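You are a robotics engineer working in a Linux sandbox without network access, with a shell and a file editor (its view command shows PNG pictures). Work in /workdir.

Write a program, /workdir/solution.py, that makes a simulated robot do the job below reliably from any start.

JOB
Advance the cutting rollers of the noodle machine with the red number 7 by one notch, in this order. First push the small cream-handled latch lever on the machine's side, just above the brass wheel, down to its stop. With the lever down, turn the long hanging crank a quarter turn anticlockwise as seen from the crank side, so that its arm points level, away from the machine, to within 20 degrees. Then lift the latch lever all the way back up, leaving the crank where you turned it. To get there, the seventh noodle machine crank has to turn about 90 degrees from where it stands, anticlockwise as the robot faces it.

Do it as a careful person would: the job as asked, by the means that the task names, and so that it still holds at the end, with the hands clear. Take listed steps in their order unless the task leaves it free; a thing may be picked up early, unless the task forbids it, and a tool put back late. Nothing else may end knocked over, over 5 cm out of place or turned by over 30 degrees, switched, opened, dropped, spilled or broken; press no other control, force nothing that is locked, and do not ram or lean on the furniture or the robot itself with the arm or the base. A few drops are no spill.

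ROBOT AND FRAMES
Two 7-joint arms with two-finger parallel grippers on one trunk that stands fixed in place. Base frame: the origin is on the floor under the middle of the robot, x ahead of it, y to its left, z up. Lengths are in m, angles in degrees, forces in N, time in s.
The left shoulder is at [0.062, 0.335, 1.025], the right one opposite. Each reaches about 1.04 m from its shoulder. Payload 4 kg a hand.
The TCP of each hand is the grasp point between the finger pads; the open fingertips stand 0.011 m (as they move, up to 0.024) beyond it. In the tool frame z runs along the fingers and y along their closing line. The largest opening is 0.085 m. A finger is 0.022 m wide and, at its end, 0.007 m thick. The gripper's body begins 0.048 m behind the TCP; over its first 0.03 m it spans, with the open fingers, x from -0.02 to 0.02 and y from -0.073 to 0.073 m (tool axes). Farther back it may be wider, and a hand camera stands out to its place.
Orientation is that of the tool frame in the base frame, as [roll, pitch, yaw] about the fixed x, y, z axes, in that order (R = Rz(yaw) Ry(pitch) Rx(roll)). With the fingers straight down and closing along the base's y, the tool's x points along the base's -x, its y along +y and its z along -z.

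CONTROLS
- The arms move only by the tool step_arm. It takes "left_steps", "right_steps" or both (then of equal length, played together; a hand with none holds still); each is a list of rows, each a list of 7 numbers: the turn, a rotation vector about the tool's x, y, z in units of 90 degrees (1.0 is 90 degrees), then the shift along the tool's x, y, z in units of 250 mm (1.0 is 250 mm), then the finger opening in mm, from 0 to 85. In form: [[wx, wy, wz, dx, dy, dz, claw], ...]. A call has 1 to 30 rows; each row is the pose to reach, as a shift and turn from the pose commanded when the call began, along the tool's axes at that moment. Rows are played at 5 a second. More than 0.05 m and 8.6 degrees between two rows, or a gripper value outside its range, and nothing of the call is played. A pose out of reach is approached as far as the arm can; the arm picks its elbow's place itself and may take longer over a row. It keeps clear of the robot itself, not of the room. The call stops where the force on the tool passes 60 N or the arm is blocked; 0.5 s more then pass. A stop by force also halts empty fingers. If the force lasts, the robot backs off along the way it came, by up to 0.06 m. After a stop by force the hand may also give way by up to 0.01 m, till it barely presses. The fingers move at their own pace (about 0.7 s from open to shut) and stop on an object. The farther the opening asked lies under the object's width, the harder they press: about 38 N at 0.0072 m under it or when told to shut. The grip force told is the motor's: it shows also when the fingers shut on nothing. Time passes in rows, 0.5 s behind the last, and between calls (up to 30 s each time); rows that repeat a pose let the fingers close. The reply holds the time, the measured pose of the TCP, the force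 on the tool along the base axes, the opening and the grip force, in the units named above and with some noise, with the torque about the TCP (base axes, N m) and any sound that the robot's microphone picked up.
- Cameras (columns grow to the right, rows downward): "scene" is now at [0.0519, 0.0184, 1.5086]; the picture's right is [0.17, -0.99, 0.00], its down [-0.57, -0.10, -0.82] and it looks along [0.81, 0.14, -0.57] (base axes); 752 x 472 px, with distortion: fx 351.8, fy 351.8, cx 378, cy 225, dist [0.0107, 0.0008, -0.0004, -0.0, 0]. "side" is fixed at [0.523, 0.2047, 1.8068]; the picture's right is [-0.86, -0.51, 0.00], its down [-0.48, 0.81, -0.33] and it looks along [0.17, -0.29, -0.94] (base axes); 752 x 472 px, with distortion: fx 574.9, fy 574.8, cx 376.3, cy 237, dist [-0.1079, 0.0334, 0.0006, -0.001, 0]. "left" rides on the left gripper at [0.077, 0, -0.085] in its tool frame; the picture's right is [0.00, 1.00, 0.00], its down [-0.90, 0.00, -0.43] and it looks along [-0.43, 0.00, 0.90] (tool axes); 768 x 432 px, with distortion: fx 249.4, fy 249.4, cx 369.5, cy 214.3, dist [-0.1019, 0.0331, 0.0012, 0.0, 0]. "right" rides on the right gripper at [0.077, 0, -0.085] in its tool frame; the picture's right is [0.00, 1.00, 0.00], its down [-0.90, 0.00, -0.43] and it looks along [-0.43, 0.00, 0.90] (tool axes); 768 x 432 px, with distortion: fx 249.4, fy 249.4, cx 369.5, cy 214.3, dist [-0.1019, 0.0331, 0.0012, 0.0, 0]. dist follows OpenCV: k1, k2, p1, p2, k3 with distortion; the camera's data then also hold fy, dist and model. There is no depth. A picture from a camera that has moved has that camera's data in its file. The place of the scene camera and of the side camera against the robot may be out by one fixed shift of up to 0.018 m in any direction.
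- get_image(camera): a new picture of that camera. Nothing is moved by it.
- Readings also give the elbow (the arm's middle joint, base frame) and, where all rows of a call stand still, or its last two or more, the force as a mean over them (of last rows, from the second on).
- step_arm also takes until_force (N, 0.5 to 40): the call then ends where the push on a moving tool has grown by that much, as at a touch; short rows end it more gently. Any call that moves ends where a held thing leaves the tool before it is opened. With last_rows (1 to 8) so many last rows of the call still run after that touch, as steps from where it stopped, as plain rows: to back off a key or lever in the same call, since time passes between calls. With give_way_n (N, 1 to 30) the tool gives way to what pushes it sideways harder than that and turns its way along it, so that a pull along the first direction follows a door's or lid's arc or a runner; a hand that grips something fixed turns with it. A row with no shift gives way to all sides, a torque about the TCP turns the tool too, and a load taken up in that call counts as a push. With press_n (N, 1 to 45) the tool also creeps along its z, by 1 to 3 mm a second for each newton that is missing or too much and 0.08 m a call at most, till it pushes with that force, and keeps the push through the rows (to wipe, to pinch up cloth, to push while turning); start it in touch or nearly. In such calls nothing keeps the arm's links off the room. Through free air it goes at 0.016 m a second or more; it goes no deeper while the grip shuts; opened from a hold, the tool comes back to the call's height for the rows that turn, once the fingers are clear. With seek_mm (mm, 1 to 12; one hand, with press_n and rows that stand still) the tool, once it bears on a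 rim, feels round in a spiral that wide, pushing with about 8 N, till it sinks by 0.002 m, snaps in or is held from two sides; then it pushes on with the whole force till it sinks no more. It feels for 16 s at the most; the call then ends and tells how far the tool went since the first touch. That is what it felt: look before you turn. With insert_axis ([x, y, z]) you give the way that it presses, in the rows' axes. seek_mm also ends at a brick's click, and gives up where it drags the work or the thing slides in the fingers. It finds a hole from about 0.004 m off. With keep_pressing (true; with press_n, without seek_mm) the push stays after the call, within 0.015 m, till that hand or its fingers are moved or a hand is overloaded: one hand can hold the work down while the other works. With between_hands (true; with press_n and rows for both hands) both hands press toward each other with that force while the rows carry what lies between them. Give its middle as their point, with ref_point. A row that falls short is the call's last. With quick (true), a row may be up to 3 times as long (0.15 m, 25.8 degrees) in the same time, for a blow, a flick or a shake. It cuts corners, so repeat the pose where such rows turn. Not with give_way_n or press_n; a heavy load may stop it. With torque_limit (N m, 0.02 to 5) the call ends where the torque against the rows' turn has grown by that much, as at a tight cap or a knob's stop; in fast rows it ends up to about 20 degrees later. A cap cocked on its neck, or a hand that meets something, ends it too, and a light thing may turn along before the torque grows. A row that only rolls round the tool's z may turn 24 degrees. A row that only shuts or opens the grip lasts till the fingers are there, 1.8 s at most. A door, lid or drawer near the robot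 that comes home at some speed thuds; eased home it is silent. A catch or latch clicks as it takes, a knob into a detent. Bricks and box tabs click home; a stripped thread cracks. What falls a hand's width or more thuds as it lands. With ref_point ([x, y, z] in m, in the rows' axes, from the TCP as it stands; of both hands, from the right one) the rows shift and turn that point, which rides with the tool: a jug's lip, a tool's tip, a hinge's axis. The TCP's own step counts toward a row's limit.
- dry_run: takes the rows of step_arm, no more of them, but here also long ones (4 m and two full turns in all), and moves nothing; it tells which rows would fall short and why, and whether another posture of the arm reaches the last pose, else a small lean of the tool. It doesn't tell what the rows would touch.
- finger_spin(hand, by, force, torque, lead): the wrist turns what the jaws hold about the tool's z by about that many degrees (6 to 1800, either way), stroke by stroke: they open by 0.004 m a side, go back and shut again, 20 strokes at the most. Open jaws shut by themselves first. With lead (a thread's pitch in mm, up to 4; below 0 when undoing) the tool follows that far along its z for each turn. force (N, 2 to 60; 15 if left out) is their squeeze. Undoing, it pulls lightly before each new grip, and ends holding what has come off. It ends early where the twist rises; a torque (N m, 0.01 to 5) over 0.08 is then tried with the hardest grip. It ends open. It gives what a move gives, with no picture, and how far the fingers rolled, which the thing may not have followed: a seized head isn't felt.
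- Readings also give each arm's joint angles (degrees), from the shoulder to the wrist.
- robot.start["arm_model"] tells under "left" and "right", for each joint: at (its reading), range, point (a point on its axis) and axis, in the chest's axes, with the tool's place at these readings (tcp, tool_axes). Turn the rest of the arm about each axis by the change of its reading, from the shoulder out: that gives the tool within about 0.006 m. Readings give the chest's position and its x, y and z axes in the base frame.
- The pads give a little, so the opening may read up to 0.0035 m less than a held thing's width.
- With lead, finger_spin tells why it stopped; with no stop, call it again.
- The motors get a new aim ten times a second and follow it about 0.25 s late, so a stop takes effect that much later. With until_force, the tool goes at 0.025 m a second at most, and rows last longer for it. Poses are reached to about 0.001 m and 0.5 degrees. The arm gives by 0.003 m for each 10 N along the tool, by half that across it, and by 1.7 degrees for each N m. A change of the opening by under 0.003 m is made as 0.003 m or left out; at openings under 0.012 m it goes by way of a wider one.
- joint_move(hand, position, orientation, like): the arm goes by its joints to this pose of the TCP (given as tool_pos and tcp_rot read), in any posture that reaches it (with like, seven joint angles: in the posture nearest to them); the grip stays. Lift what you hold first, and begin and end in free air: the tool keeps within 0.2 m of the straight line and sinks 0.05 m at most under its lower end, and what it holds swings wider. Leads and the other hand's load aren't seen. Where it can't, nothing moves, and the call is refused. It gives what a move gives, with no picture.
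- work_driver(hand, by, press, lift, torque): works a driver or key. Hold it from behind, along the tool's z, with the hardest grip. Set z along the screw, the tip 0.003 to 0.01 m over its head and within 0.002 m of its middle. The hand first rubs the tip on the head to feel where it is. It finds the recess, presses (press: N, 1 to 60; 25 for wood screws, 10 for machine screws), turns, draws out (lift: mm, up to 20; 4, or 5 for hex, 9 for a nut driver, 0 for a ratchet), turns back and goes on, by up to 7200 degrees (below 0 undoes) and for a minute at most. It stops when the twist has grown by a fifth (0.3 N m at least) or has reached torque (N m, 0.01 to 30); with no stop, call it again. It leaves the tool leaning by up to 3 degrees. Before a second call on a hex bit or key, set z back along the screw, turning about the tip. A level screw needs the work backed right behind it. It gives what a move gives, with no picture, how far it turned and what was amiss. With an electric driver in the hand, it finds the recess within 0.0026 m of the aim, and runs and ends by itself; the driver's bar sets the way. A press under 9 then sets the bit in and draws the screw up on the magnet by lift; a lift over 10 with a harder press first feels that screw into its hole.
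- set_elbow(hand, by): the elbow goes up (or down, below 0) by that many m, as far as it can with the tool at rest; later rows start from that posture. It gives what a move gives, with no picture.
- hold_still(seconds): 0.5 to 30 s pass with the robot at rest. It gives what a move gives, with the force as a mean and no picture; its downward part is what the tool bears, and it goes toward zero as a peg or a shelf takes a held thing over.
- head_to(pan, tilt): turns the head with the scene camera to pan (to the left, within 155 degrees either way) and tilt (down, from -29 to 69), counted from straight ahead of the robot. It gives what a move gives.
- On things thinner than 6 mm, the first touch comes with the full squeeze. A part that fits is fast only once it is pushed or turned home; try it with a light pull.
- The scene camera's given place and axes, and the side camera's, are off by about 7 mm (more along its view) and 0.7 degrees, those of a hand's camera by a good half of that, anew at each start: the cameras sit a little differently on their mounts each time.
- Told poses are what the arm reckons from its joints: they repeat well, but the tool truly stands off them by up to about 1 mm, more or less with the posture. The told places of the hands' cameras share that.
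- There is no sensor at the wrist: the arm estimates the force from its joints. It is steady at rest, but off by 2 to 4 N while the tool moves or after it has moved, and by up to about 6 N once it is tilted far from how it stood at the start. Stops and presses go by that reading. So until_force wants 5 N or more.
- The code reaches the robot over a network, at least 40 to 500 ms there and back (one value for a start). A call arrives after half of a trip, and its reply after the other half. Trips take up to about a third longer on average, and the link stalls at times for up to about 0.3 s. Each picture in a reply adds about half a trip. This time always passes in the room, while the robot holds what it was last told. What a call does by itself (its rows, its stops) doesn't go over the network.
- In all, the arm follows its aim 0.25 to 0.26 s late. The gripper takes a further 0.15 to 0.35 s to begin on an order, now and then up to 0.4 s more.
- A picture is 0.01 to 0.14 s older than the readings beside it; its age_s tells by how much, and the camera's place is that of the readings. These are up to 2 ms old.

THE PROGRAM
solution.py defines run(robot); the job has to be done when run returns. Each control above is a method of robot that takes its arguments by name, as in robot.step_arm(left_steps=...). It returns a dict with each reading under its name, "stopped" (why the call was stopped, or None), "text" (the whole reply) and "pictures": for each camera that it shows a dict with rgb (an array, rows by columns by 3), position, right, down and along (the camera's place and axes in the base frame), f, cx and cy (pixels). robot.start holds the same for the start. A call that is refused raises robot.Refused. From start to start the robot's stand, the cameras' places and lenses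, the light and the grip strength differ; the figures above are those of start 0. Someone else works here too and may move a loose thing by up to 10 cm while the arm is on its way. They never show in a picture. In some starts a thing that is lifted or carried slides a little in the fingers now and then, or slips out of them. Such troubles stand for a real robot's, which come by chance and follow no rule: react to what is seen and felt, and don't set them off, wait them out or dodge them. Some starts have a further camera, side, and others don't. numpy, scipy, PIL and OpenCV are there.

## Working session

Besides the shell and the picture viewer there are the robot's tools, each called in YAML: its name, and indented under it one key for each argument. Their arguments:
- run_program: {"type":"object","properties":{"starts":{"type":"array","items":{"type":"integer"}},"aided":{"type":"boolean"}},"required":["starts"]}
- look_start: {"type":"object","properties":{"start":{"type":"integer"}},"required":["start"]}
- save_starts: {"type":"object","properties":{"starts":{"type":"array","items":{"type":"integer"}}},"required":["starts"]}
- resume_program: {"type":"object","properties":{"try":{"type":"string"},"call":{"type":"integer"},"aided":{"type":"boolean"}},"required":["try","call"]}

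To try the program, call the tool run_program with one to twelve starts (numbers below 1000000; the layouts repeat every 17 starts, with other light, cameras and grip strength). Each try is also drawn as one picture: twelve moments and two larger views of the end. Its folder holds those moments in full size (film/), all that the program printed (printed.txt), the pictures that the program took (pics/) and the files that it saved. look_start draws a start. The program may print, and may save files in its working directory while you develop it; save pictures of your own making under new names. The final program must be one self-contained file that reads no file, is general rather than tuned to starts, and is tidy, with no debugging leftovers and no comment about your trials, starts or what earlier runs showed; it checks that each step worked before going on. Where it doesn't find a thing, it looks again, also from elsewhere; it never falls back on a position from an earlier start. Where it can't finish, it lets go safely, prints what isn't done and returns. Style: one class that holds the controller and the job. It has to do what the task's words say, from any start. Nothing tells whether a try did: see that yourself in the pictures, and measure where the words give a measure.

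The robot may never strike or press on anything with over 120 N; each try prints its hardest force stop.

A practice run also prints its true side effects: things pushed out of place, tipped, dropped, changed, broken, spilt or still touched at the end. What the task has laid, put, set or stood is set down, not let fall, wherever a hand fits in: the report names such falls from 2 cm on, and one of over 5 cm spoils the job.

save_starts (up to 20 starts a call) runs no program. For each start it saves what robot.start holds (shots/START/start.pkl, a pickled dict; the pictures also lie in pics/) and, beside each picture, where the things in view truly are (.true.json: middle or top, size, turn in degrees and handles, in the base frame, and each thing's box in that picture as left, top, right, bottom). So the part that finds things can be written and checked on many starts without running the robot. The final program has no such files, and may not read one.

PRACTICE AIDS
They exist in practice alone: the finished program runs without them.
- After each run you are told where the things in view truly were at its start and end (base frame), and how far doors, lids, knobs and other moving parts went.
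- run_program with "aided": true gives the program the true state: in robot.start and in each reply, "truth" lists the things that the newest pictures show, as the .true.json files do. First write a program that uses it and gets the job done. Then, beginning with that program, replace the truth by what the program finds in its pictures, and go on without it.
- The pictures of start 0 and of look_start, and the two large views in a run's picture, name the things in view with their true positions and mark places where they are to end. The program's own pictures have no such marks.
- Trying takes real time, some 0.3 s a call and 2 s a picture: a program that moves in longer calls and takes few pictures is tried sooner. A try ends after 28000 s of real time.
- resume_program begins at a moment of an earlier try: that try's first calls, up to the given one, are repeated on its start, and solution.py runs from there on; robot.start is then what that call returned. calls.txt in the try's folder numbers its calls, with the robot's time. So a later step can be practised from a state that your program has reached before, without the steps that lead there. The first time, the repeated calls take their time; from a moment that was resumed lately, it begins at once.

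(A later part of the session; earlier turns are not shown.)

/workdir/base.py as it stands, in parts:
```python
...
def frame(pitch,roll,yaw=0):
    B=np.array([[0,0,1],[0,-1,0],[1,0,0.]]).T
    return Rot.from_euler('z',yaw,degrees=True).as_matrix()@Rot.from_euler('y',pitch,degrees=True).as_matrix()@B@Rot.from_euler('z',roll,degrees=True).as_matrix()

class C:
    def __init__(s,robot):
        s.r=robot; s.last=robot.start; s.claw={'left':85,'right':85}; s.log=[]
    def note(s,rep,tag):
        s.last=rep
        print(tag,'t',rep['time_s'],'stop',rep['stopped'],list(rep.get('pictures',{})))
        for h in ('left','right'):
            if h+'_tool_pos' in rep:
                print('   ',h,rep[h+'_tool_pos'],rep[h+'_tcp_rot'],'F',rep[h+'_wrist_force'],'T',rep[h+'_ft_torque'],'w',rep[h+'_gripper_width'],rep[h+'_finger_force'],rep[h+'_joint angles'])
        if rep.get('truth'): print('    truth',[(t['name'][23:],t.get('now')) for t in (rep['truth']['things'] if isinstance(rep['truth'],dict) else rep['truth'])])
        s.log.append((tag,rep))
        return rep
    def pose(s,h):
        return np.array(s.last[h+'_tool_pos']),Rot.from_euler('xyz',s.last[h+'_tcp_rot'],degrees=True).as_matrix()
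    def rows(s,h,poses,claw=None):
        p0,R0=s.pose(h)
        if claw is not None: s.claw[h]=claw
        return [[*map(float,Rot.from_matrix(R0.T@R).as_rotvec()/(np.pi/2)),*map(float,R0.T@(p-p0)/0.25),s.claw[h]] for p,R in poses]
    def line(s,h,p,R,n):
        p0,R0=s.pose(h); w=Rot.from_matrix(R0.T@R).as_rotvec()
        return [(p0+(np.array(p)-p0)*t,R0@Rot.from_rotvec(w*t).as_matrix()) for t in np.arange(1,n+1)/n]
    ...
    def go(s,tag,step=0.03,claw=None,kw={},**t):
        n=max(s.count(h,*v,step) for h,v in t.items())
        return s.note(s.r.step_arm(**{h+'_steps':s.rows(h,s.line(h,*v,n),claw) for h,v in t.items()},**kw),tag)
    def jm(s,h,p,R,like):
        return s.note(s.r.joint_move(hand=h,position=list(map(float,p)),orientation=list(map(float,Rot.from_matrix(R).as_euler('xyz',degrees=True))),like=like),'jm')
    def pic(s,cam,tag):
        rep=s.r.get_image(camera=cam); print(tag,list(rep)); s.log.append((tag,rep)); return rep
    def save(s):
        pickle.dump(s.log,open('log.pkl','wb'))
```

View /workdir/tmp/a.png

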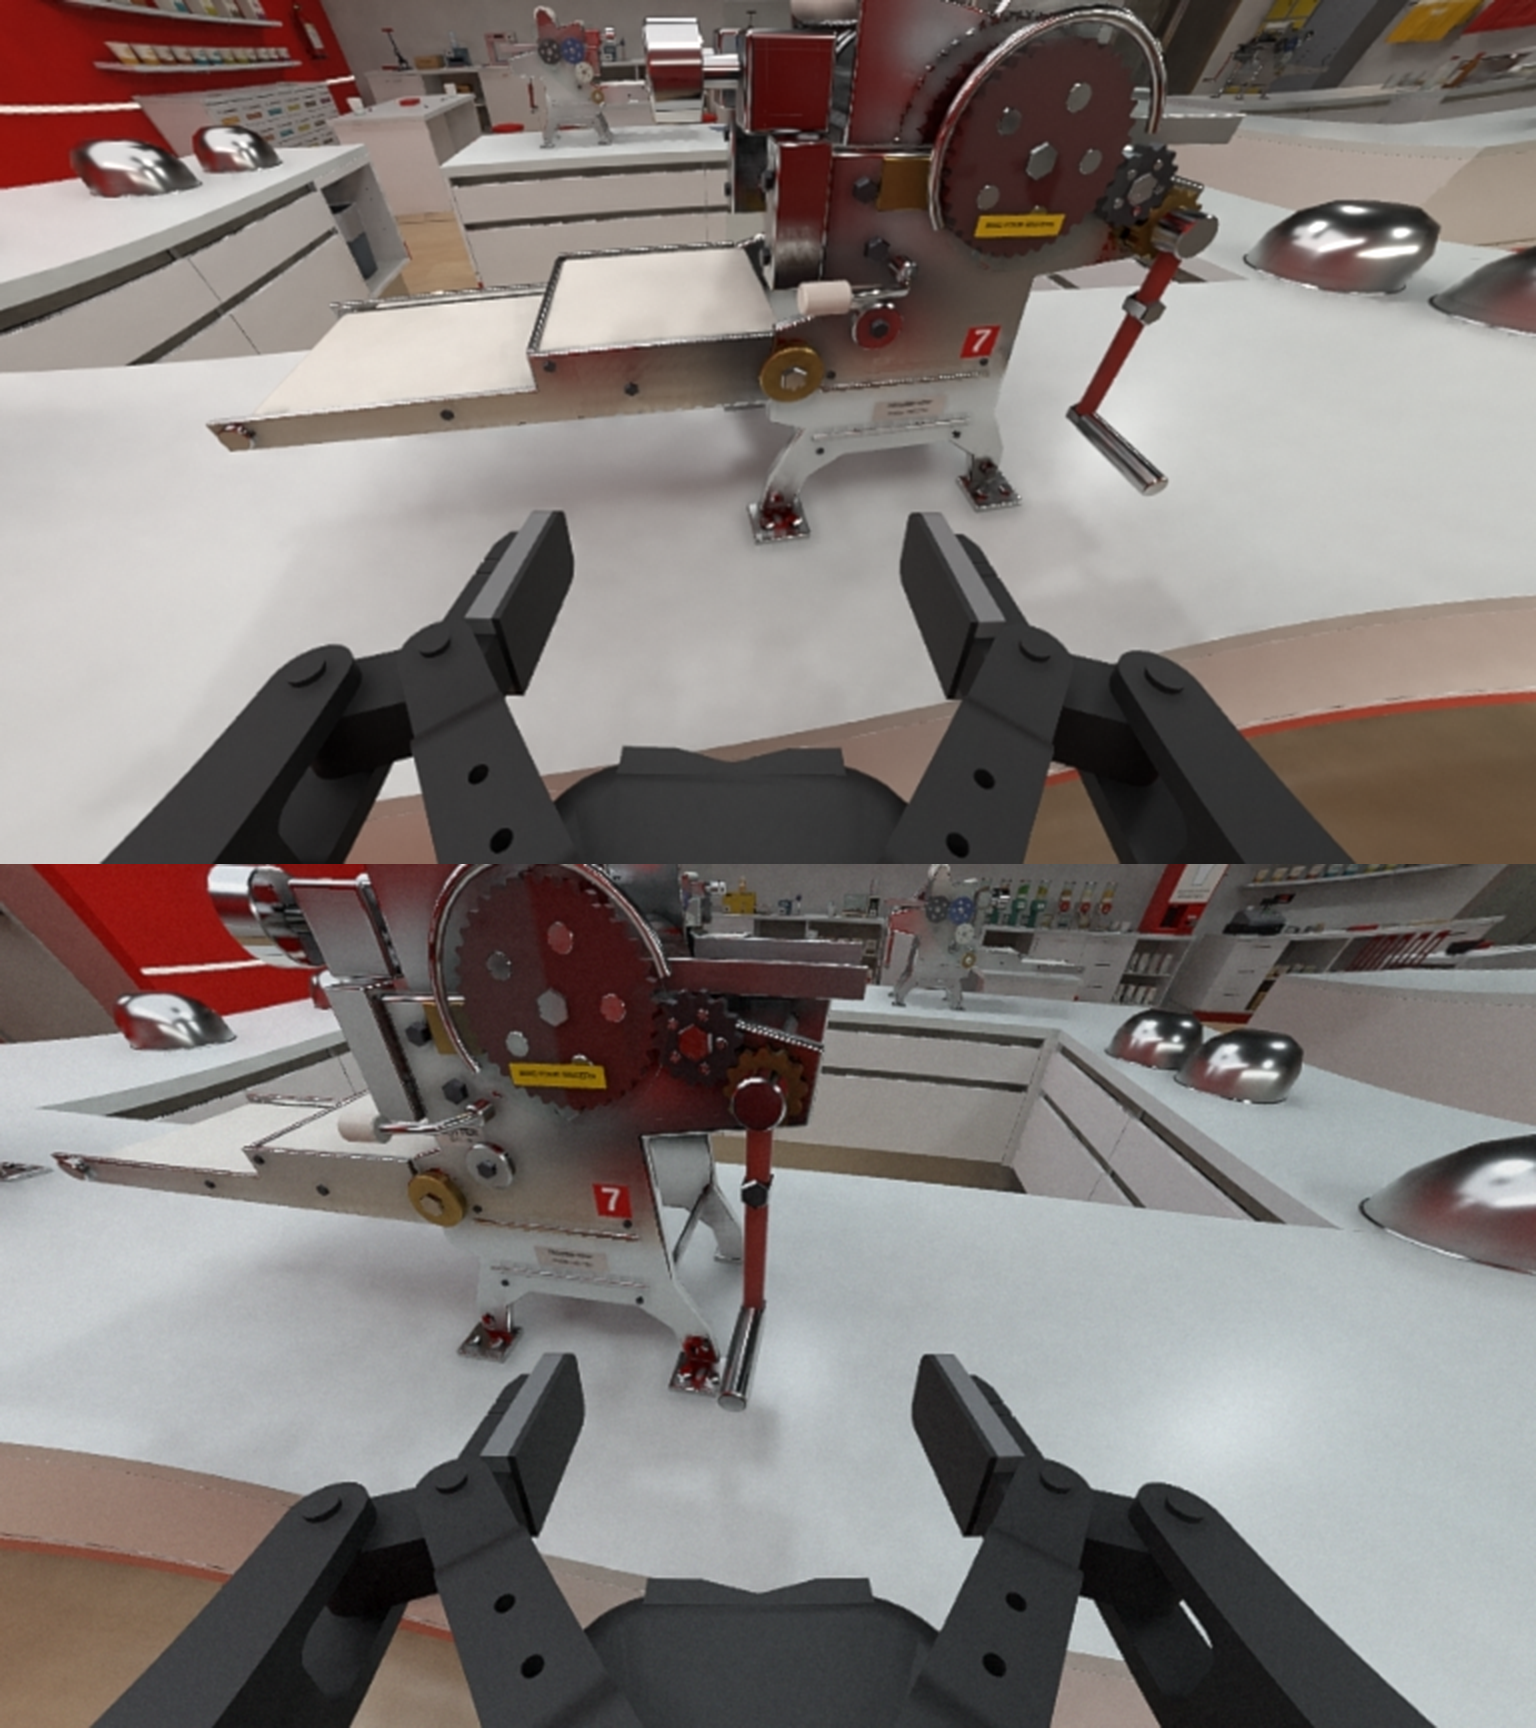

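```bash
cd /workdir; python3 - <<'E'
s=open('base.py').read()
s=s.replace("""        print(tag,'t',rep['time_s'],'stop',rep['stopped'],list(rep.get('pictures',{})))
        for h in ('left','right'):""","""        print(tag,'t',rep['time_s'],'stop',rep['stopped'],[l for l in rep['text'].split('\\n') if not l.startswith(('left','right','chest','head','time'))], [(t['name'][23:],t.get('now')) for t in rep.get('truth',[]) if t['name'].endswith(('lever','crank'))])
        for h in s.show:""").replace("s.log=[]","s.log=[]; s.show=()").replace("""        if rep.get('truth'): print('    truth',[(t['name'][23:],t.get('now')) for t in (rep['truth']['things'] if isinstance(rep['truth'],dict) else rep['truth'])])
""","").replace("print(tag,list(rep)); ","")
open('base.py','w').write(s)
E
cat base.py > solution.py; cat >> solution.py <<'E'

def turn(piv,p,R,a):
    Q=Rot.from_euler('x',-a,degrees=True).as_matrix()
    return piv+Q@(p-piv),Q@R

def run(robot):
    c=C(robot)
    tr=robot.start['truth']
    X=[t for t in tr if 'lever' in t['name']][0]['pivot'][0]
    try:
        rep=c.go('out',left=([.38,.29,1.2],c.pose('left')[1]),right=([.38,-.29,1.2],c.pose('right')[1]))
        rep=c.note(robot.head_to(pan=0,tilt=33),'head')
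        c.jm('left',[.55,.2,1.1],frame(15,0,-10),[16,6,-6,141,-17,-43,10])
        c.jm('right',[.55,-.2,1.1],frame(15,0,10),[16,6,-6,141,-17,-43,10])
        c.go('near',left=([X-.13,.11,1.062],frame(0,-90)),right=([X-.18,-.17,.94],frame(15,0)),claw=45)
        c.pic('left','n');c.pic('right','n')
        c.show=('left',)
        piv=np.array([X,.04,1.062]); p=np.array([X-.052,.11,1.062]); R=frame(0,-90)
        c.go('in',left=(p,R),step=0.01)
        c.pic('left','in')
        c.go('grip',left=(p,R),claw=14)
        c.pic('left','grip')
        for a in (5,10,20,30,36,39,41,43,45):
            c.note(robot.step_arm(left_steps=c.rows('left',c.line('left',*turn(piv,p,R,a),3)),until_force=35),f'lever {a}')
        c.pic('left','down')
        c.go('open',left=turn(piv,p,R,40),claw=40)
        c.go('back',left=turn(piv,p-[.06,0,0],R,40))
        c.note(robot.hold_still(seconds=3),'wait')
        c.pic('left','down2')
        c.show=('right',)
        cp=np.array([X-.01,-.17,1.09]); q=np.array([X-.095,-.17,.915]); Q=frame(15,0)
        c.go('in',right=(q,Q),step=0.01)
        c.pic('right','in')
        c.go('grip',right=(q,Q),claw=12)
        for a in (3,10,20,35,50,65,80,90):
            c.note(robot.step_arm(right_steps=c.rows('right',c.line('right',*turn(cp,q,Q,a),4)),until_force=35),f'crank {a}')
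        c.pic('right','up'); c.pic('scene','up')
        c.go('open',right=turn(cp,q,Q,90),claw=40)
        c.note(robot.hold_still(seconds=3),'wait')
        c.go('back',right=turn(cp,q-[.08,0,0],Q,90))
        c.pic('right','up2')
        c.show=('left',)
        c.go('in',left=turn(piv,p,R,40),step=0.01)
        c.go('grip',left=turn(piv,p,R,40),claw=14)
        for a in (35,25,15,5,2,0,-2,-4):
            c.note(robot.step_arm(left_steps=c.rows('left',c.line('left',*turn(piv,p,R,a),3)),until_force=35),f'lever {a}')
        c.go('open',left=(p,R),claw=40)
        c.go('back',left=(p-[.08,0,0],R))
        c.pic('left','end'); c.pic('scene','end')
    finally:
        c.save()
E
```

```text
(no output)
```

run_program:
  starts: [0]
  aided: true

```text
start 0: the program ran to its end; ended at 94 s after 56 calls; force stops 0; side effects: none; picture: runs/003_start0/film.png
truly, at the start (base frame, m): seventh noodle machine slitter lever middle [0.769, 0.085, 1.062], turned to 0.0 degrees (shut 0.0, open 40.0); seventh noodle machine crank middle [0.76, -0.17, 0.988], turned to 0.0 degrees (shut 0.0, open 360.0)
truly, at the end (base frame, m): seventh noodle machine slitter lever middle [0.769, 0.085, 1.062], turned to 0.0 degrees (shut 0.0, open 40.0); seventh noodle machine crank middle [0.76, -0.272, 1.09], turned to 89.8 degrees (shut 0.0, open 360.0); seventh noodle machine crank side gap knob middle [0.842, 0.188, 1.178], turned to 0.0 degrees (shut 0.0, open 180.0); seventh noodle machine slitting roller middle [0.909, 0.076, 1.064], turned to -37.7 degrees (shut 0.0, open 360.0); seventh noodle machine back roller middle [0.905, 0.046, 1.135], turned to 29.9 degrees (shut 0.0, open 360.0); seventh noodle machine idler gear middle [0.797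, -0.128, 1.118], turned to 77.2 degrees (shut 0.0, open 360.0); seventh noodle machine feed roller middle [0.892, -0.039, 1.135], turned to -29.9 degrees (shut 0.0, open 360.0); seventh noodle machine gear side gap knob middle [0.958, 0.188, 1.178], turned to 0.0 degrees (shut 0.0, open 180.0)
truly, parts that move: seventh noodle machine slitter lever turns from 0 (shut) to 40 (open) degrees: 0 at the start, 0 to 40 on the way, 0 at the end; seventh noodle machine crank turns from 0 (shut) to 360 (open) degrees: 0 at the start, -0.5 to 89.8 on the way, 89.8 at the end; seventh noodle machine crank side gap knob turns from 0 (shut) to 180 (open) degrees: 0 at the start, 0 to 0 on the way, 0 at the end; seventh noodle machine slitting roller turns from 0 (shut) to 360 (open) degrees: -0 at the start, -37.7 to 0.2 on the way, -37.7 at the end; seventh noodle machine back roller turns from 0 (shut) to 360 (open) degrees: 0 at the start, -0.2 to 29.9 on the way, 29.9 at the end; seventh noodle machine idler gear turns from 0 (shut) to 360 (open) degrees: 0 at the start, -0.4 to 77.2 on the way, 77.2 at the end; seventh noodle machine gear side gap knob turns from 0 (shut) to 180 (open) degrees: 0 at the start, 0 to 0 on the way, 0 at the end; seventh noodle machine feed roller turns from 0 (shut) to 360 (open) degrees: -0 at the start, -29.9 to 0.2 on the way, -29.9 at the end
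rip t 79.5 stop None [] [('slitter lever', 40.0), ('crank', 89.8)]
    left [0.7469, 0.094, 1.0168] [89.6, 39.9, 89.7] F [0.0, 8.0, 2.1] T [-0.02, -0.15, -0.69] w 0.0196 24.9 [9.7, 55.4, -34.2, 106.2, -27.1, -82.9, -94.9]
lever 35 t 80.7 stop None [] [('slitter lever', 36.5), ('crank', 89.8)]
    left [0.7473, 0.0964, 1.0204] [90.3, 35.5, 90.4] F [1.8, 5.2, -1.9] T [-0.22, 0.08, -0.7] w 0.02 22.8 [10.2, 53.9, -33.1, 106.3, -28.4, -81.4, -91.0]
lever 25 t 82.0 stop None [] [('slitter lever', 25.0), ('crank', 89.8)]
    left [0.7472, 0.1037, 1.0324] [90.4, 24.7, 90.0] F [0.6, 4.4, -1.8] T [-0.04, 0.2, -0.33] w 0.02 21.9 [11.0, 50.9, -29.8, 107.4, -28.9, -78.4, -82.6]
lever 15 t 83.2 stop None [] [('slitter lever', 15.1), ('crank', 89.8)]
    left [0.7473, 0.1079, 1.0437] [89.7, 14.9, 89.8] F [-3.0, 6.5, -3.6] T [-0.08, -0.01, -0.48] w 0.0196 22.0 [12.5, 48.8, -26.7, 107.7, -29.5, -76.8, -74.7]
lever 5 t 84.5 stop None [] [('slitter lever', 4.4), ('crank', 89.8)]
    left [0.7474, 0.1099, 1.0565] [90.0, 4.5, 90.1] F [-3.5, 4.8, -4.7] T [0.2, -0.25, -0.17] w 0.0196 22.0 [14.2, 46.2, -23.8, 107.7, -31.2, -73.9, -65.3]
lever 2 t 85.8 stop None [] [('slitter lever', 1.6), ('crank', 89.8)]
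    left [0.7478, 0.1103, 1.06] [90.0, 1.9, 90.1] F [-5.7, 9.5, -2.4] T [0.25, -0.17, -0.8] w 0.0196 22.4 [14.7, 45.5, -23.1, 107.6, -31.5, -73.2, -63.0]
lever 0 t 87.0 stop None ['heard: click'] [('slitter lever', 0.3), ('crank', 89.8)]
    left [0.7478, 0.1101, 1.0615] [90.1, 0.5, 90.2] F [-5.4, 8.4, -2.5] T [-0.02, -0.15, -0.57] w 0.0196 22.5 [14.9, 45.2, -22.7, 107.6, -31.8, -72.7, -61.7]
lever -2 t 88.2 stop None [] [('slitter lever', -0.0), ('crank', 89.8)]
    left [0.7479, 0.1099, 1.0618] [90.0, -1.1, 90.1] F [-5.4, 8.1, -5.1] T [-0.62, -0.13, -0.64] w 0.02 23.7 [15.2, 45.1, -22.1, 107.6, -31.6, -72.6, -60.5]
lever -4 t 89.5 stop None [] [('slitter lever', -0.0), ('crank', 89.8)]
    left [0.7482, 0.1096, 1.062] [90.8, -3.8, 89.9] F [-5.8, 7.7, -11.3] T [-0.76, -0.06, -0.62] w 0.0212 26.4 [15.6, 44.4, -21.5, 107.5, -32.4, -71.0, -57.8]
open t 91.7 stop None [] [('slitter lever', 0.0), ('crank', 89.8)]
    left [0.7512, 0.109, 1.0711] [88.7, -1.0, 89.5] F [4.4, 6.0, -0.5] T [-0.11, -0.23, -0.82] w 0.0396 0.1 [15.0, 44.8, -21.9, 107.2, -30.3, -72.7, -60.9]
back t 93.0 stop None [] [('slitter lever', 0.0), ('crank', 89.8)]
    left [0.6685, 0.1098, 1.0624] [90.2, -0.2, 90.1] F [3.8, 6.2, 2.3] T [-0.09, 0.2, -0.6] w 0.0396 0.1 [18.8, 41.1, -24.4, 120.4, -36.6, -82.4, -64.6]
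```

```bash
cd /workdir; cut -c1-190 runs/003_start0/printed.txt | head -80; ls runs/003_start0/pics
```

```text
out t 1.8 stop None [] [('slitter lever', 0.0), ('crank', 0.0)]
head t 3.1 stop None [] [('slitter lever', 0.0), ('crank', 0.0)]
jm t 12.1 stop None [] [('slitter lever', 0.0), ('crank', 0.0)]
jm t 21.1 stop None [] [('slitter lever', 0.0), ('crank', 0.0)]
near t 24.2 stop None [] [('slitter lever', 0.0), ('crank', 0.0)]
in t 27.0 stop None [] [('slitter lever', 0.0), ('crank', 0.0)]
    left [0.7484, 0.1107, 1.0627] [89.9, 0.1, 90.0] F [2.6, 5.2, 0.3] T [-0.07, -0.04, -0.56] w 0.0452 0.0 [14.1, 45.3, -23.7, 107.6, -31.3, -73.0, -60.8]
grip t 28.6 stop None [] [('slitter lever', 0.1), ('crank', 0.0)]
    left [0.7479, 0.109, 1.0619] [90.0, 0.1, 89.9] F [2.9, 5.6, 2.1] T [-0.03, 0.09, -0.6] w 0.0196 18.3 [14.2, 45.4, -23.7, 107.6, -31.4, -73.1, -60.8]
lever 5 t 30.1 stop None [] [('slitter lever', 3.4), ('crank', 0.0)]
    left [0.7479, 0.109, 1.0577] [89.9, 4.1, 89.9] F [5.7, 4.0, 5.4] T [0.28, 0.03, -0.44] w 0.02 22.5 [13.6, 46.3, -24.8, 107.6, -30.9, -74.1, -64.4]
lever 10 t 31.3 stop None [] [('slitter lever', 10.3), ('crank', 0.0)]
    left [0.7479, 0.108, 1.0496] [90.1, 10.7, 90.1] F [6.4, 1.7, 3.7] T [0.13, -0.04, -0.5] w 0.02 22.5 [12.6, 47.7, -26.6, 107.5, -30.4, -75.5, -70.0]
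lever 20 t 32.6 stop None [] [('slitter lever', 19.7), ('crank', 0.0)]
    left [0.748, 0.105, 1.0387] [89.8, 20.0, 89.8] F [4.8, 1.5, 4.3] T [-0.15, 0.09, -0.34] w 0.0196 21.9 [11.4, 50.2, -29.0, 107.4, -29.0, -78.1, -78.3]
lever 30 t 33.8 stop None [] [('slitter lever', 29.7), ('crank', 0.0)]
    left [0.7478, 0.1, 1.0279] [90.1, 30.0, 90.1] F [4.3, 2.4, 5.6] T [-0.01, -0.15, -0.69] w 0.0196 22.0 [10.4, 52.6, -31.9, 106.7, -28.5, -80.2, -86.3]
lever 36 t 35.1 stop None [] [('slitter lever', 36.0), ('crank', 0.0)]
    left [0.7478, 0.096, 1.0213] [89.9, 36.2, 90.0] F [5.5, 0.9, 6.7] T [-0.08, 0.04, -0.68] w 0.0196 22.5 [9.7, 54.3, -33.7, 106.3, -27.7, -81.7, -91.4]
lever 39 t 36.3 stop None ['heard: click'] [('slitter lever', 39.1), ('crank', 0.0)]
    left [0.748, 0.0937, 1.0184] [90.1, 39.1, 89.9] F [7.1, -0.6, 5.8] T [-0.21, -0.13, -0.34] w 0.0196 22.1 [9.4, 54.9, -34.5, 106.1, -27.3, -82.0, -93.7]
lever 41 t 37.6 stop None [] [('slitter lever', 40.0), ('crank', 0.0)]
    left [0.748, 0.093, 1.0176] [89.9, 40.4, 89.8] F [6.2, 0.9, 8.0] T [0.36, 0.03, -0.62] w 0.02 22.1 [9.4, 55.4, -34.8, 106.0, -27.1, -82.6, -94.7]
lever 43 t 38.8 stop None [] [('slitter lever', 40.0), ('crank', 0.0)]
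    left [0.7479, 0.0932, 1.0173] [89.5, 42.4, 89.9] F [4.5, 3.2, 10.8] T [0.52, -0.15, -0.61] w 0.0208 25.2 [9.2, 55.8, -35.4, 105.8, -27.0, -83.3, -96.4]
lever 45 t 40.7 stop None [] [('slitter lever', 40.0), ('crank', 0.0)]
    left [0.748, 0.0936, 1.0169] [89.2, 44.7, 89.9] F [0.3, 7.6, 17.7] T [0.83, -0.03, -0.54] w 0.0216 37.1 [9.0, 56.4, -36.0, 105.6, -26.8, -84.0, -98.2]
open t 43.1 stop None [] [('slitter lever', 40.0), ('crank', 0.0)]
    left [0.7482, 0.0926, 1.0051] [91.2, 41.3, 90.7] F [4.0, 7.3, 3.5] T [-0.02, -0.1, -0.51] w 0.04 0.9 [9.4, 56.4, -34.9, 105.8, -27.2, -82.5, -95.6]
back t 44.4 stop None [] [('slitter lever', 40.0), ('crank', 0.0)]
    left [0.6881, 0.0927, 1.0166] [90.5, 40.0, 90.1] F [3.8, 4.6, -0.2] T [-0.08, -0.17, -0.56] w 0.04 0.1 [11.7, 53.2, -36.3, 115.7, -30.7, -90.9, -97.3]
wait t 48.1 stop None [] [('slitter lever', 40.0), ('crank', 0.0)]
    left [0.6883, 0.0927, 1.0166] [90.4, 40.0, 90.1] F [3.2, 4.3, -0.3] T [-0.02, -0.25, -0.51] w 0.0396 0.1 [11.8, 53.3, -36.3, 115.6, -30.8, -91.0, -97.3]
in t 50.8 stop None [] [('slitter lever', 40.0), ('crank', 0.0)]
    right [0.706, -0.1716, 0.9145] [-180.0, -74.9, -0.3] F [-3.3, -0.9, -1.7] T [-0.02, -0.57, -0.06] w 0.0452 0.0 [22.7, 48.8, -2.6, 119.1, -27.0, -64.8, 7.5]
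grip t 52.3 stop None [] [('slitter lever', 40.0), ('crank', -0.5)]
    right [0.7049, -0.1691, 0.9153] [-179.8, -75.4, -0.5] F [-2.4, -4.0, -0.9] T [-0.05, -0.45, -0.19] w 0.0227 37.8 [23.0, 49.0, -2.6, 119.2, -27.3, -65.6, 7.3]
crank 3 t 53.8 stop None [] [('slitter lever', 40.0), ('crank', 2.4)]
    right [0.7048, -0.178, 0.9156] [168.7, -74.7, 11.1] F [-1.1, 1.0, -0.8] T [-0.06, -0.43, -0.35] w 0.0227 37.8 [22.9, 48.6, -1.3, 119.8, -26.4, -64.9, 9.3]
crank 10 t 55.3 stop None [] [('slitter lever', 40.0), ('crank', 9.7)]
    right [0.7048, -0.2002, 0.9179] [145.2, -72.0, 33.8] F [-2.4, 2.1, -0.9] T [0.02, -0.28, 0.1] w 0.0227 37.4 [23.5, 48.2, 1.9, 120.9, -25.9, -64.8, 14.1]
crank 20 t 57.2 stop None [] [('slitter lever', 40.0), ('crank', 19.5)]
    right [0.7047, -0.2291, 0.9254] [125.6, -65.3, 52.0] F [-1.0, 2.8, -2.2] T [-0.18, -0.57, 0.27] w 0.0227 37.4 [24.4, 47.4, 6.2, 122.1, -25.7, -64.3, 21.0]
crank 35 t 59.7 stop None [] [('slitter lever', 40.0), ('crank', 34.7)]
    right [0.7046, -0.2703, 0.9465] [110.7, -52.2, 64.5] F [-1.0, 2.4, -1.0] T [0.05, -0.34, 0.31] w 0.0227 37.9 [26.3, 45.5, 13.0, 123.5, -25.8, -62.9, 32.6]
crank 50 t 62.2 stop None [] [('slitter lever', 40.0), ('crank', 49.2)]
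    right [0.7048, -0.3032, 0.976] [102.6, -38.6, 70.7] F [-5.7, 3.4, -1.6] T [0.02, -0.4, 0.01] w 0.0227 37.8 [27.4, 43.5, 18.5, 124.7, -24.6, -62.9, 44.5]
crank 65 t 64.7 stop None [] [('slitter lever', 40.0), ('crank', 64.4)]
    right [0.7048, -0.3285, 1.0148] [96.8, -23.9, 73.4] F [0.1, 1.9, -4.3] T [-0.04, -0.23, 0.28] w 0.0227 38.0 [30.5, 41.2, 25.6, 125.3, -24.2, -62.1, 57.3]
crank 80 t 67.3 stop None [] [('slitter lever', 40.0), ('crank', 79.5)]
    right [0.7044, -0.3429, 1.0585] [92.7, -9.4, 74.9] F [-0.7, 2.3, -6.8] T [-0.24, -0.68, 0.17] w 0.0227 37.5 [33.9, 38.5, 32.5, 125.4, -22.7, -60.9, 70.2]
crank 90 t 69.2 stop None [] [('slitter lever', 40.0), ('crank', 89.5)]
    right [0.7047, -0.3459, 1.089] [90.3, 0.2, 75.0] F [-2.3, 2.7, -10.2] T [-0.49, -0.73, -0.16] w 0.0227 37.9 [37.0, 36.7, 37.1, 125.0, -22.5, -59.7, 79.5]
open t 71.0 stop None [] [('slitter lever', 40.0), ('crank', 89.8)]
    right [0.7056, -0.3471, 1.0945] [89.4, -0.2, 74.5] F [-2.0, -2.1, -2.0] T [-0.14, -0.42, -0.05] w 0.0404 0.0 [37.2, 36.7, 37.3, 124.6, -23.4, -60.0, 79.5]
wait t 74.7 stop None [] [('slitter lever', 40.0), ('crank', 89.8)]
    right [0.7056, -0.3469, 1.0944] [89.4, -0.2, 74.5] F [-2.1, -2.0, -2.1] T [-0.13, -0.43, -0.05] w 0.0404 0.1 [37.2, 36.7, 37.2, 124.6, -23.4, -60.0, 79.5]
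back t 76.0 stop None [] [('slitter lever', 40.0), ('crank', 89.8)]
    right [0.6247, -0.3452, 1.0893] [89.9, -0.3, 75.1] F [-2.3, -1.6, -3.5] T [-0.09, -0.59, -0.03] w 0.0404 0.1 [41.2, 32.1, 37.4, 139.2, -23.4, -69.6, 78.0]
in t 78.1 stop None [] [('slitter lever', 40.0), ('crank', 89.8)]
    left [0.7483, 0.0938, 1.0171] [90.3, 40.0, 90.1] F [4.2, 5.4, -0.3] T [-0.04, -0.23, -0.55] w 0.04 0.2 [9.5, 55.0, -34.4, 106.0, -27.5, -82.0, -94.6]
grip t 79.5 stop None [] [('slitter lever', 40.0), ('crank', 89.8)]
    left [0.7469, 0.094, 1.0168] [89.6, 39.9, 89.7] F [0.0, 8.0, 2.1] T [-0.02, -0.15, -0.69] w 0.0196 24.9 [9.7, 55.4, -34.2, 106.2, -27.1, -82.9, -94.9]
lever 35 t 80.7 stop None [] [('slitter lever', 36.5), ('crank', 89.8)]
    left [0.7473, 0.0964, 1.0204] [90.3, 35.5, 90.4] F [1.8, 5.2, -1.9] T [-0.22, 0.08, -0.7] w 0.02 22.8 [10.2, 53.9, -33.1, 106.3, -28.4, -81.4, -91.0]
lever 25 t 82.0 stop None [] [('slitter lever', 25.0), ('crank', 89.8)]
    left [0.7472, 0.1037, 1.0324] [90.4, 24.7, 90.0] F [0.6, 4.4, -1.8] T [-0.04, 0.2, -0.33] w 0.02 21.9 [11.0, 50.9, -29.8, 107.4, -28.9, -78.4, -82.6]
lever 15 t 83.2 stop None [] [('slitter lever', 15.1), ('crank', 89.8)]
    left [0.7473, 0.1079, 1.0437] [89.7, 14.9, 89.8] F [-3.0, 6.5, -3.6] T [-0.08, -0.01, -0.48] w 0.0196 22.0 [12.5, 48.8, -26.7, 107.7, -29.5, -76.8, -74.7]
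lever 5 t 84.5 stop None [] [('slitter lever', 4.4), ('crank', 89.8)]
    left [0.7474, 0.1099, 1.0565] [90.0, 4.5, 90.1] F [-3.5, 4.8, -4.7] T [0.2, -0.25, -0.17] w 0.0196 22.0 [14.2, 46.2, -23.8, 107.7, -31.2, -73.9, -65.3]
lever 2 t 85.8 stop None [] [('slitter lever', 1.6), ('crank', 89.8)]
    left [0.7478, 0.1103, 1.06] [90.0, 1.9, 90.1] F [-5.7, 9.5, -2.4] T [0.25, -0.17, -0.8] w 0.0196 22.4 [14.7, 45.5, -23.1, 107.6, -31.5, -73.2, -63.0]
lever 0 t 87.0 stop None ['heard: click'] [('slitter lever', 0.3), ('crank', 89.8)]
    left [0.7478, 0.1101, 1.0615] [90.1, 0.5, 90.2] F [-5.4, 8.4, -2.5] T [-0.02, -0.15, -0.57] w 0.0196 22.5 [14.9, 45.2, -22.7, 107.6, -31.8, -72.7, -61.7]
lever -2 t 88.2 stop None [] [('slitter lever', -0.0), ('crank', 89.8)]
    left [0.7479, 0.1099, 1.0618] [90.0, -1.1, 90.1] F [-5.4, 8.1, -5.1] T [-0.62, -0.13, -0.64] w 0.02 23.7 [15.2, 45.1, -22.1, 107.6, -31.6, -72.6, -60.5]
lever -4 t 89.5 stop None [] [('slitter lever', -0.0), ('crank', 89.8)]
    left [0.7482, 0.1096, 1.062] [90.8, -3.8, 89.9] F [-5.8, 7.7, -11.3] T [-0.76, -0.06, -0.62] w 0.0212 26.4 [15.6, 44.4, -21.5, 107.5, -32.4, -71.0, -57.8]
open t 91.7 stop None [] [('slitter lever', 0.0), ('crank', 89.8)]
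000_left.json
000_left.png
000_right.json
000_right.png
000_scene.json
000_scene.png
000_side.json
000_side.png
008_left.json
008_left.png
009_right.json
009_right.png
012_left.json
012_left.png
014_left.json
014_left.png
026_left.json
026_left.png
031_left.json
031_left.png
034_right.json
034_right.png
047_right.json
047_right.png
048_scene.json
048_scene.png
053_right.json
053_right.png
069_left.json
069_left.png
070_scene.json
070_scene.png
```

View /workdir/runs/003_start0/film.png

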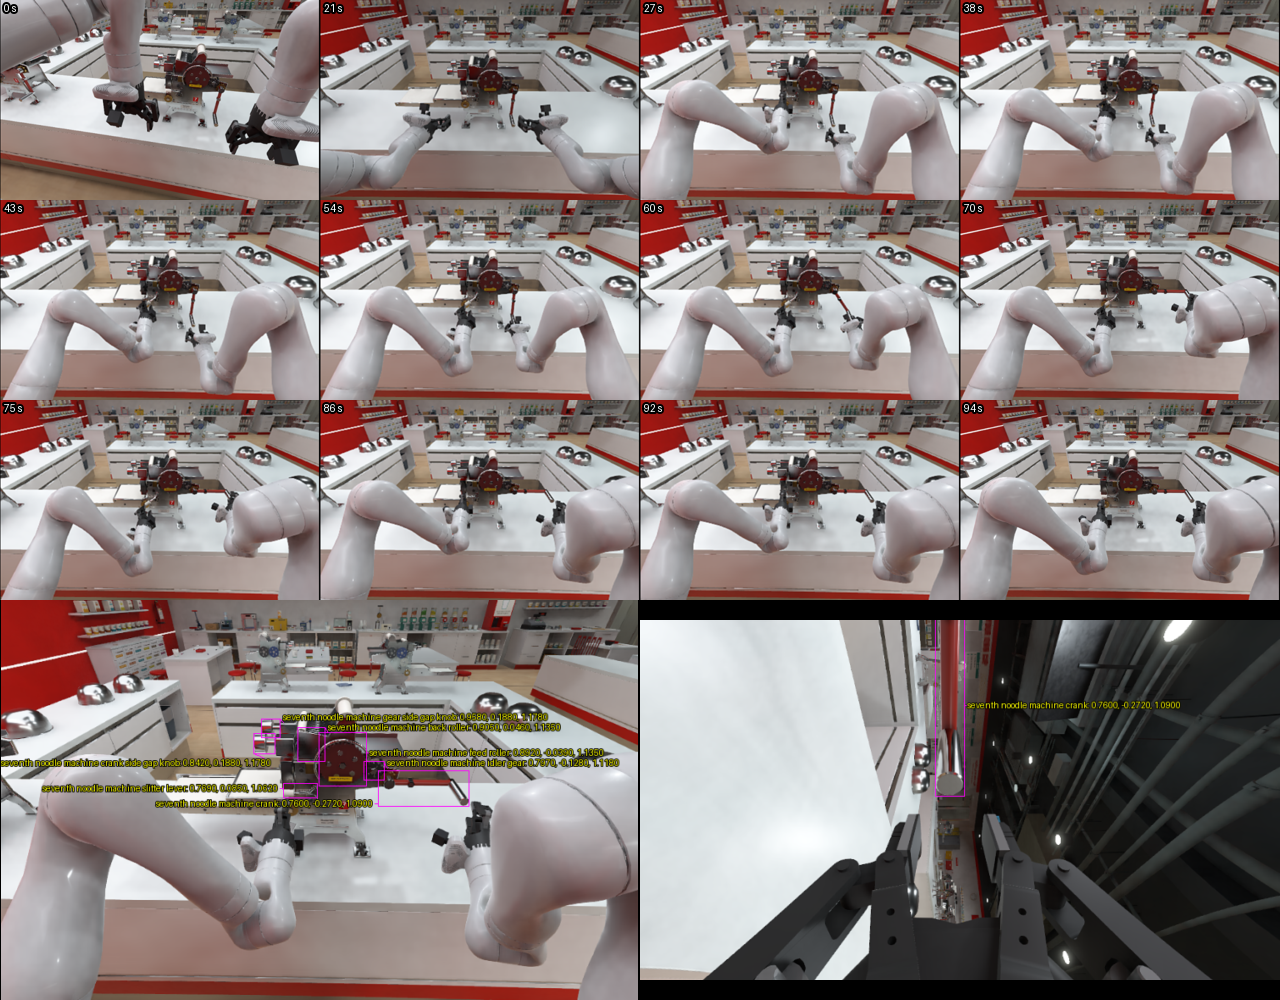

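```bash
cd /workdir; python3 -c "
from PIL import Image
n=['008_left','009_right','012_left','026_left','031_left','034_right','069_left','070_scene']
m=Image.new('RGB',(1536,1768))
for i,k in enumerate(n): m.paste(Image.open(f'runs/003_start0/pics/{k}.png'),((i%2)*768,(i//2)*432))
m.save('tmp/a.png')
"
```

```text
(no output)
```

View /workdir/tmp/a.png

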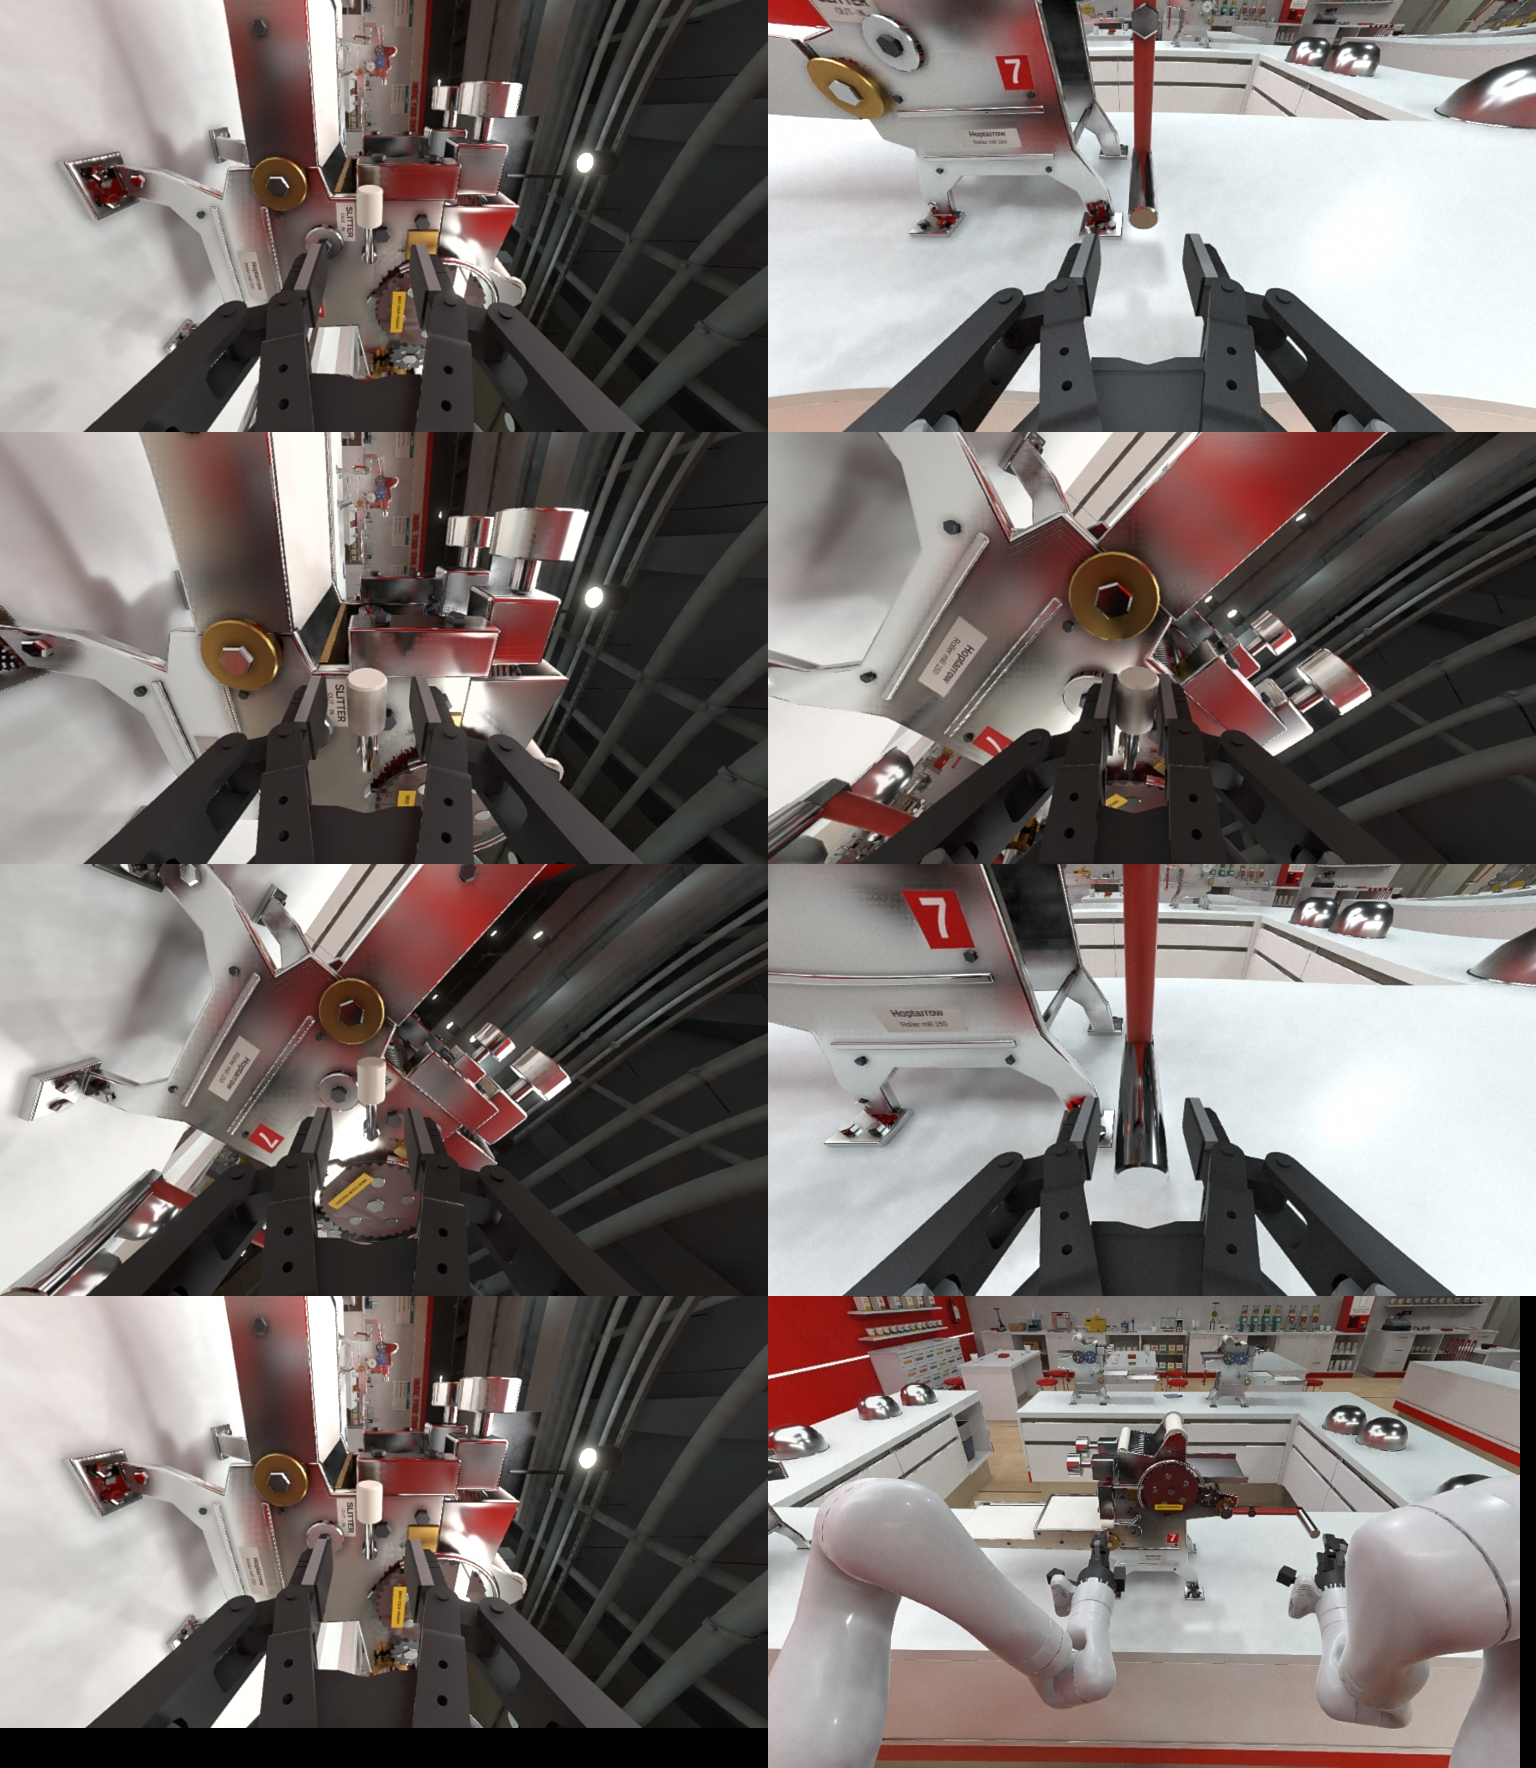

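```bash
cd /workdir; cat > solution.py <<'E'
import numpy as np, pickle
from scipy.spatial.transform import Rotation as Rot

def rot(axis,a): return Rot.from_euler(axis,a,degrees=True).as_matrix()
def frame(pitch,roll,yaw=0):
    return rot('z',yaw)@rot('y',pitch)@np.array([[0,0,1],[0,-1,0],[1,0,0.]])@rot('z',roll)

class C:
    def __init__(s,robot):
        s.r=robot; s.last=robot.start; s.claw={'left':85,'right':85}; s.log=[]
        s.aim={h:s.pose(h) for h in s.claw}
    def pose(s,h):
        return np.array(s.last[h+'_tool_pos']),Rot.from_euler('xyz',s.last[h+'_tcp_rot'],degrees=True).as_matrix()
    def tr(s): return [(t.get('now')) for t in s.last.get('truth',[]) if t['name'].endswith(('lever','crank'))]
    def play(s,paths,**kw):
        st={}
        for h,path in paths.items():
            p0,R0=s.aim[h]
            st[h+'_steps']=[[*map(float,Rot.from_matrix(R0.T@R).as_rotvec()/(np.pi/2)),*map(float,R0.T@(p-p0)/0.25),s.claw[h]] for p,R in path]
        s.last=s.r.step_arm(**st,**kw)
        for h,path in paths.items():
            s.aim[h]=s.pose(h) if s.last['stopped'] else path[-1]
        if s.last['stopped']: print('STOP',s.last['stopped'])
    def go(s,step=0.03,**t):
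        n=1
        for h,(p,R) in t.items():
            p0,R0=s.aim[h]
            n=max(n,int(np.ceil(np.linalg.norm(np.array(p)-p0)/step)),int(np.ceil(np.degrees(Rot.from_matrix(R0.T@R).magnitude())/8)))
        paths={}
        for h,(p,R) in t.items():
            p0,R0=s.aim[h]; w=Rot.from_matrix(R0.T@R).as_rotvec()
            paths[h]=[(p0+(np.array(p)-p0)*k,R0@Rot.from_rotvec(w*k).as_matrix()) for k in list(np.arange(1,n+1)/n)+[1]]
        s.play(paths)
        for h in t:
            p,R=s.pose(h)
            print('go',h,np.round((p-s.aim[h][0])*1000,1),round(np.degrees(Rot.from_matrix(R.T@s.aim[h][1]).magnitude()),1),s.last[h+'_gripper_width'],s.last[h+'_finger_force'],s.last[h+'_wrist_force'],s.last[h+'_joint angles'],s.tr())
    def jm(s,h,p,R,like):
        s.last=s.r.joint_move(hand=h,position=list(map(float,p)),orientation=list(map(float,Rot.from_matrix(R).as_euler('xyz',degrees=True))),like=like)
        s.aim[h]=(np.array(p),R)
    def pic(s,tag,*cams):
        for cam in cams:
            rep=s.r.get_image(camera=cam); s.log.append((tag,cam,rep['pictures'][cam],{k:v for k,v in s.last.items() if k not in('pictures',)},rep.get('truth')))
    def stroke(s,h,piv,p,R,a0,a1,step,stop):
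        sign=np.sign(a1-a0); r=np.linalg.norm((p-piv)[1:])
        def at(a,lead):
            Q=rot('x',-a); v=Q@(p-piv); t=np.cross([-1,0,0],v)/r
            return piv+v+sign*lead*t,Q@R
        def meas():
            u=(p-piv)[1:]; v=(s.pose(h)[0]-piv)[1:]
            return -np.degrees(np.arctan2(u[0]*v[1]-u[1]*v[0],u@v))
        F0=np.array(s.last[h+'_wrist_force']); lead=0; goal=a0; a=a0; pressed=0
        for i in range(20):
            g=a+sign*step
            if sign*(g-a1)>0: g=a1
            n=max(2,int(abs(g-goal)/3)+1)
            l2=float(np.clip(lead+np.radians(sign*(goal-a))*r+(0.003 if pressed else 0),0,0.035))
            s.play({h:[at(goal+(g-goal)*k,lead+(l2-lead)*k) for k in np.arange(1,n+1)/n]})
            goal,lead=g,l2; a=meas(); F=np.array(s.last[h+'_wrist_force'])-F0
            t=np.cross([-1,0,0],rot('x',-a)@(p-piv))/r
            print(f'  {h} goal {goal:.1f} meas {a:.1f} lead {lead*1000:.1f} Ft {-sign*F@t:.1f} F',F.round(1),s.last[h+'_gripper_width'],s.last[h+'_finger_force'],'click' in s.last['text'],s.tr())
            if sign*(a1-a)<2:
                pressed+=1
                if pressed>(2 if stop else 0): break
        s.go(step=0.003,**{h:at(a,0)})
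        return a,at

def run(robot):
    c=C(robot)
    X=[t for t in robot.start['truth'] if 'lever' in t['name']][0]['pivot'][0]
    try:
        c.go(left=([.38,.29,1.2],c.pose('left')[1]),right=([.38,-.29,1.2],c.pose('right')[1]))
        c.last=robot.head_to(pan=0,tilt=30)
        c.pic('v0','scene')
        c.jm('left',[X-.25,.2,1.1],frame(15,0,-10),[16,6,-6,141,-17,-43,10])
        c.jm('right',[X-.25,-.2,1.1],frame(15,0,10),[16,6,-6,141,-17,-43,10])
        c.pic('v1','left','right')
        V2=dict(left=([X-.16,.16,1.05],frame(0,0,-25)),right=([X-.18,-.15,1.05],frame(0,0,20)))
        c.go(**V2)
        c.pic('v2','left','right')
        c.go(left=([X-.14,.10,1.04],frame(0,-90)),right=([X-.18,-.17,1.0],frame(15,0)))
        c.pic('v3','left','right')
        c.claw={'left':45,'right':50}
        piv=np.array([X,.04,1.062]); p=np.array([X-.052,.112,1.062]); R=frame(0,-90)
        c.go(left=(p-[.07,0,0],R),right=([X-.18,-.17,.935],frame(15,0)))
        c.go(left=(p,R),step=0.01)
        c.claw['left']=12; c.go(left=(p,R))
        a,at=c.stroke('left',piv,p,R,0,40,10,True)
        c.claw['left']=45; c.go(left=at(a,0))
        b=at(a,0); c.go(left=(b[0]-[.08,0,0],b[1]))
        c.pic('v4','left','scene')
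        cp=np.array([X-.01,-.17,1.09]); q=np.array([X-.095,-.17,.915]); Q=frame(15,0)
        c.go(right=(q,Q),step=0.01)
        c.claw['right']=12; c.go(right=(q,Q))
        ca,cat=c.stroke('right',cp,q,Q,0,90,15,False)
        c.claw['right']=50; c.go(right=cat(ca,0))
        b=cat(ca,0); c.go(right=(b[0]-[.08,0,0],b[1]))
        c.go(left=V2['left'])
        c.pic('v5','left','right','scene')
        b=at(a,0); c.go(left=(b[0]-[.08,0,0],b[1]))
        c.go(left=at(a,0),step=0.01)
        c.claw['left']=12; c.go(left=at(a,0))
        a,at=c.stroke('left',piv,p,R,40,0,10,True)
        c.claw['left']=45; c.go(left=at(a,0))
        c.go(left=(p-[.08,0,0],R))
        c.pic('v6','left')
        c.go(right=([X-.2,-.3,1.09],frame(15,-90)))
        c.claw={'left':85,'right':85}
        c.go(left=([X-.25,.2,1.1],frame(15,0,-10)),right=([X-.25,-.2,1.1],frame(15,0,10)))
        c.pic('v7','left','right','scene')
    finally:
        pickle.dump((X,c.log),open('log.pkl','wb'))
E
cp solution.py collect.py
```

```text
(no output)
```

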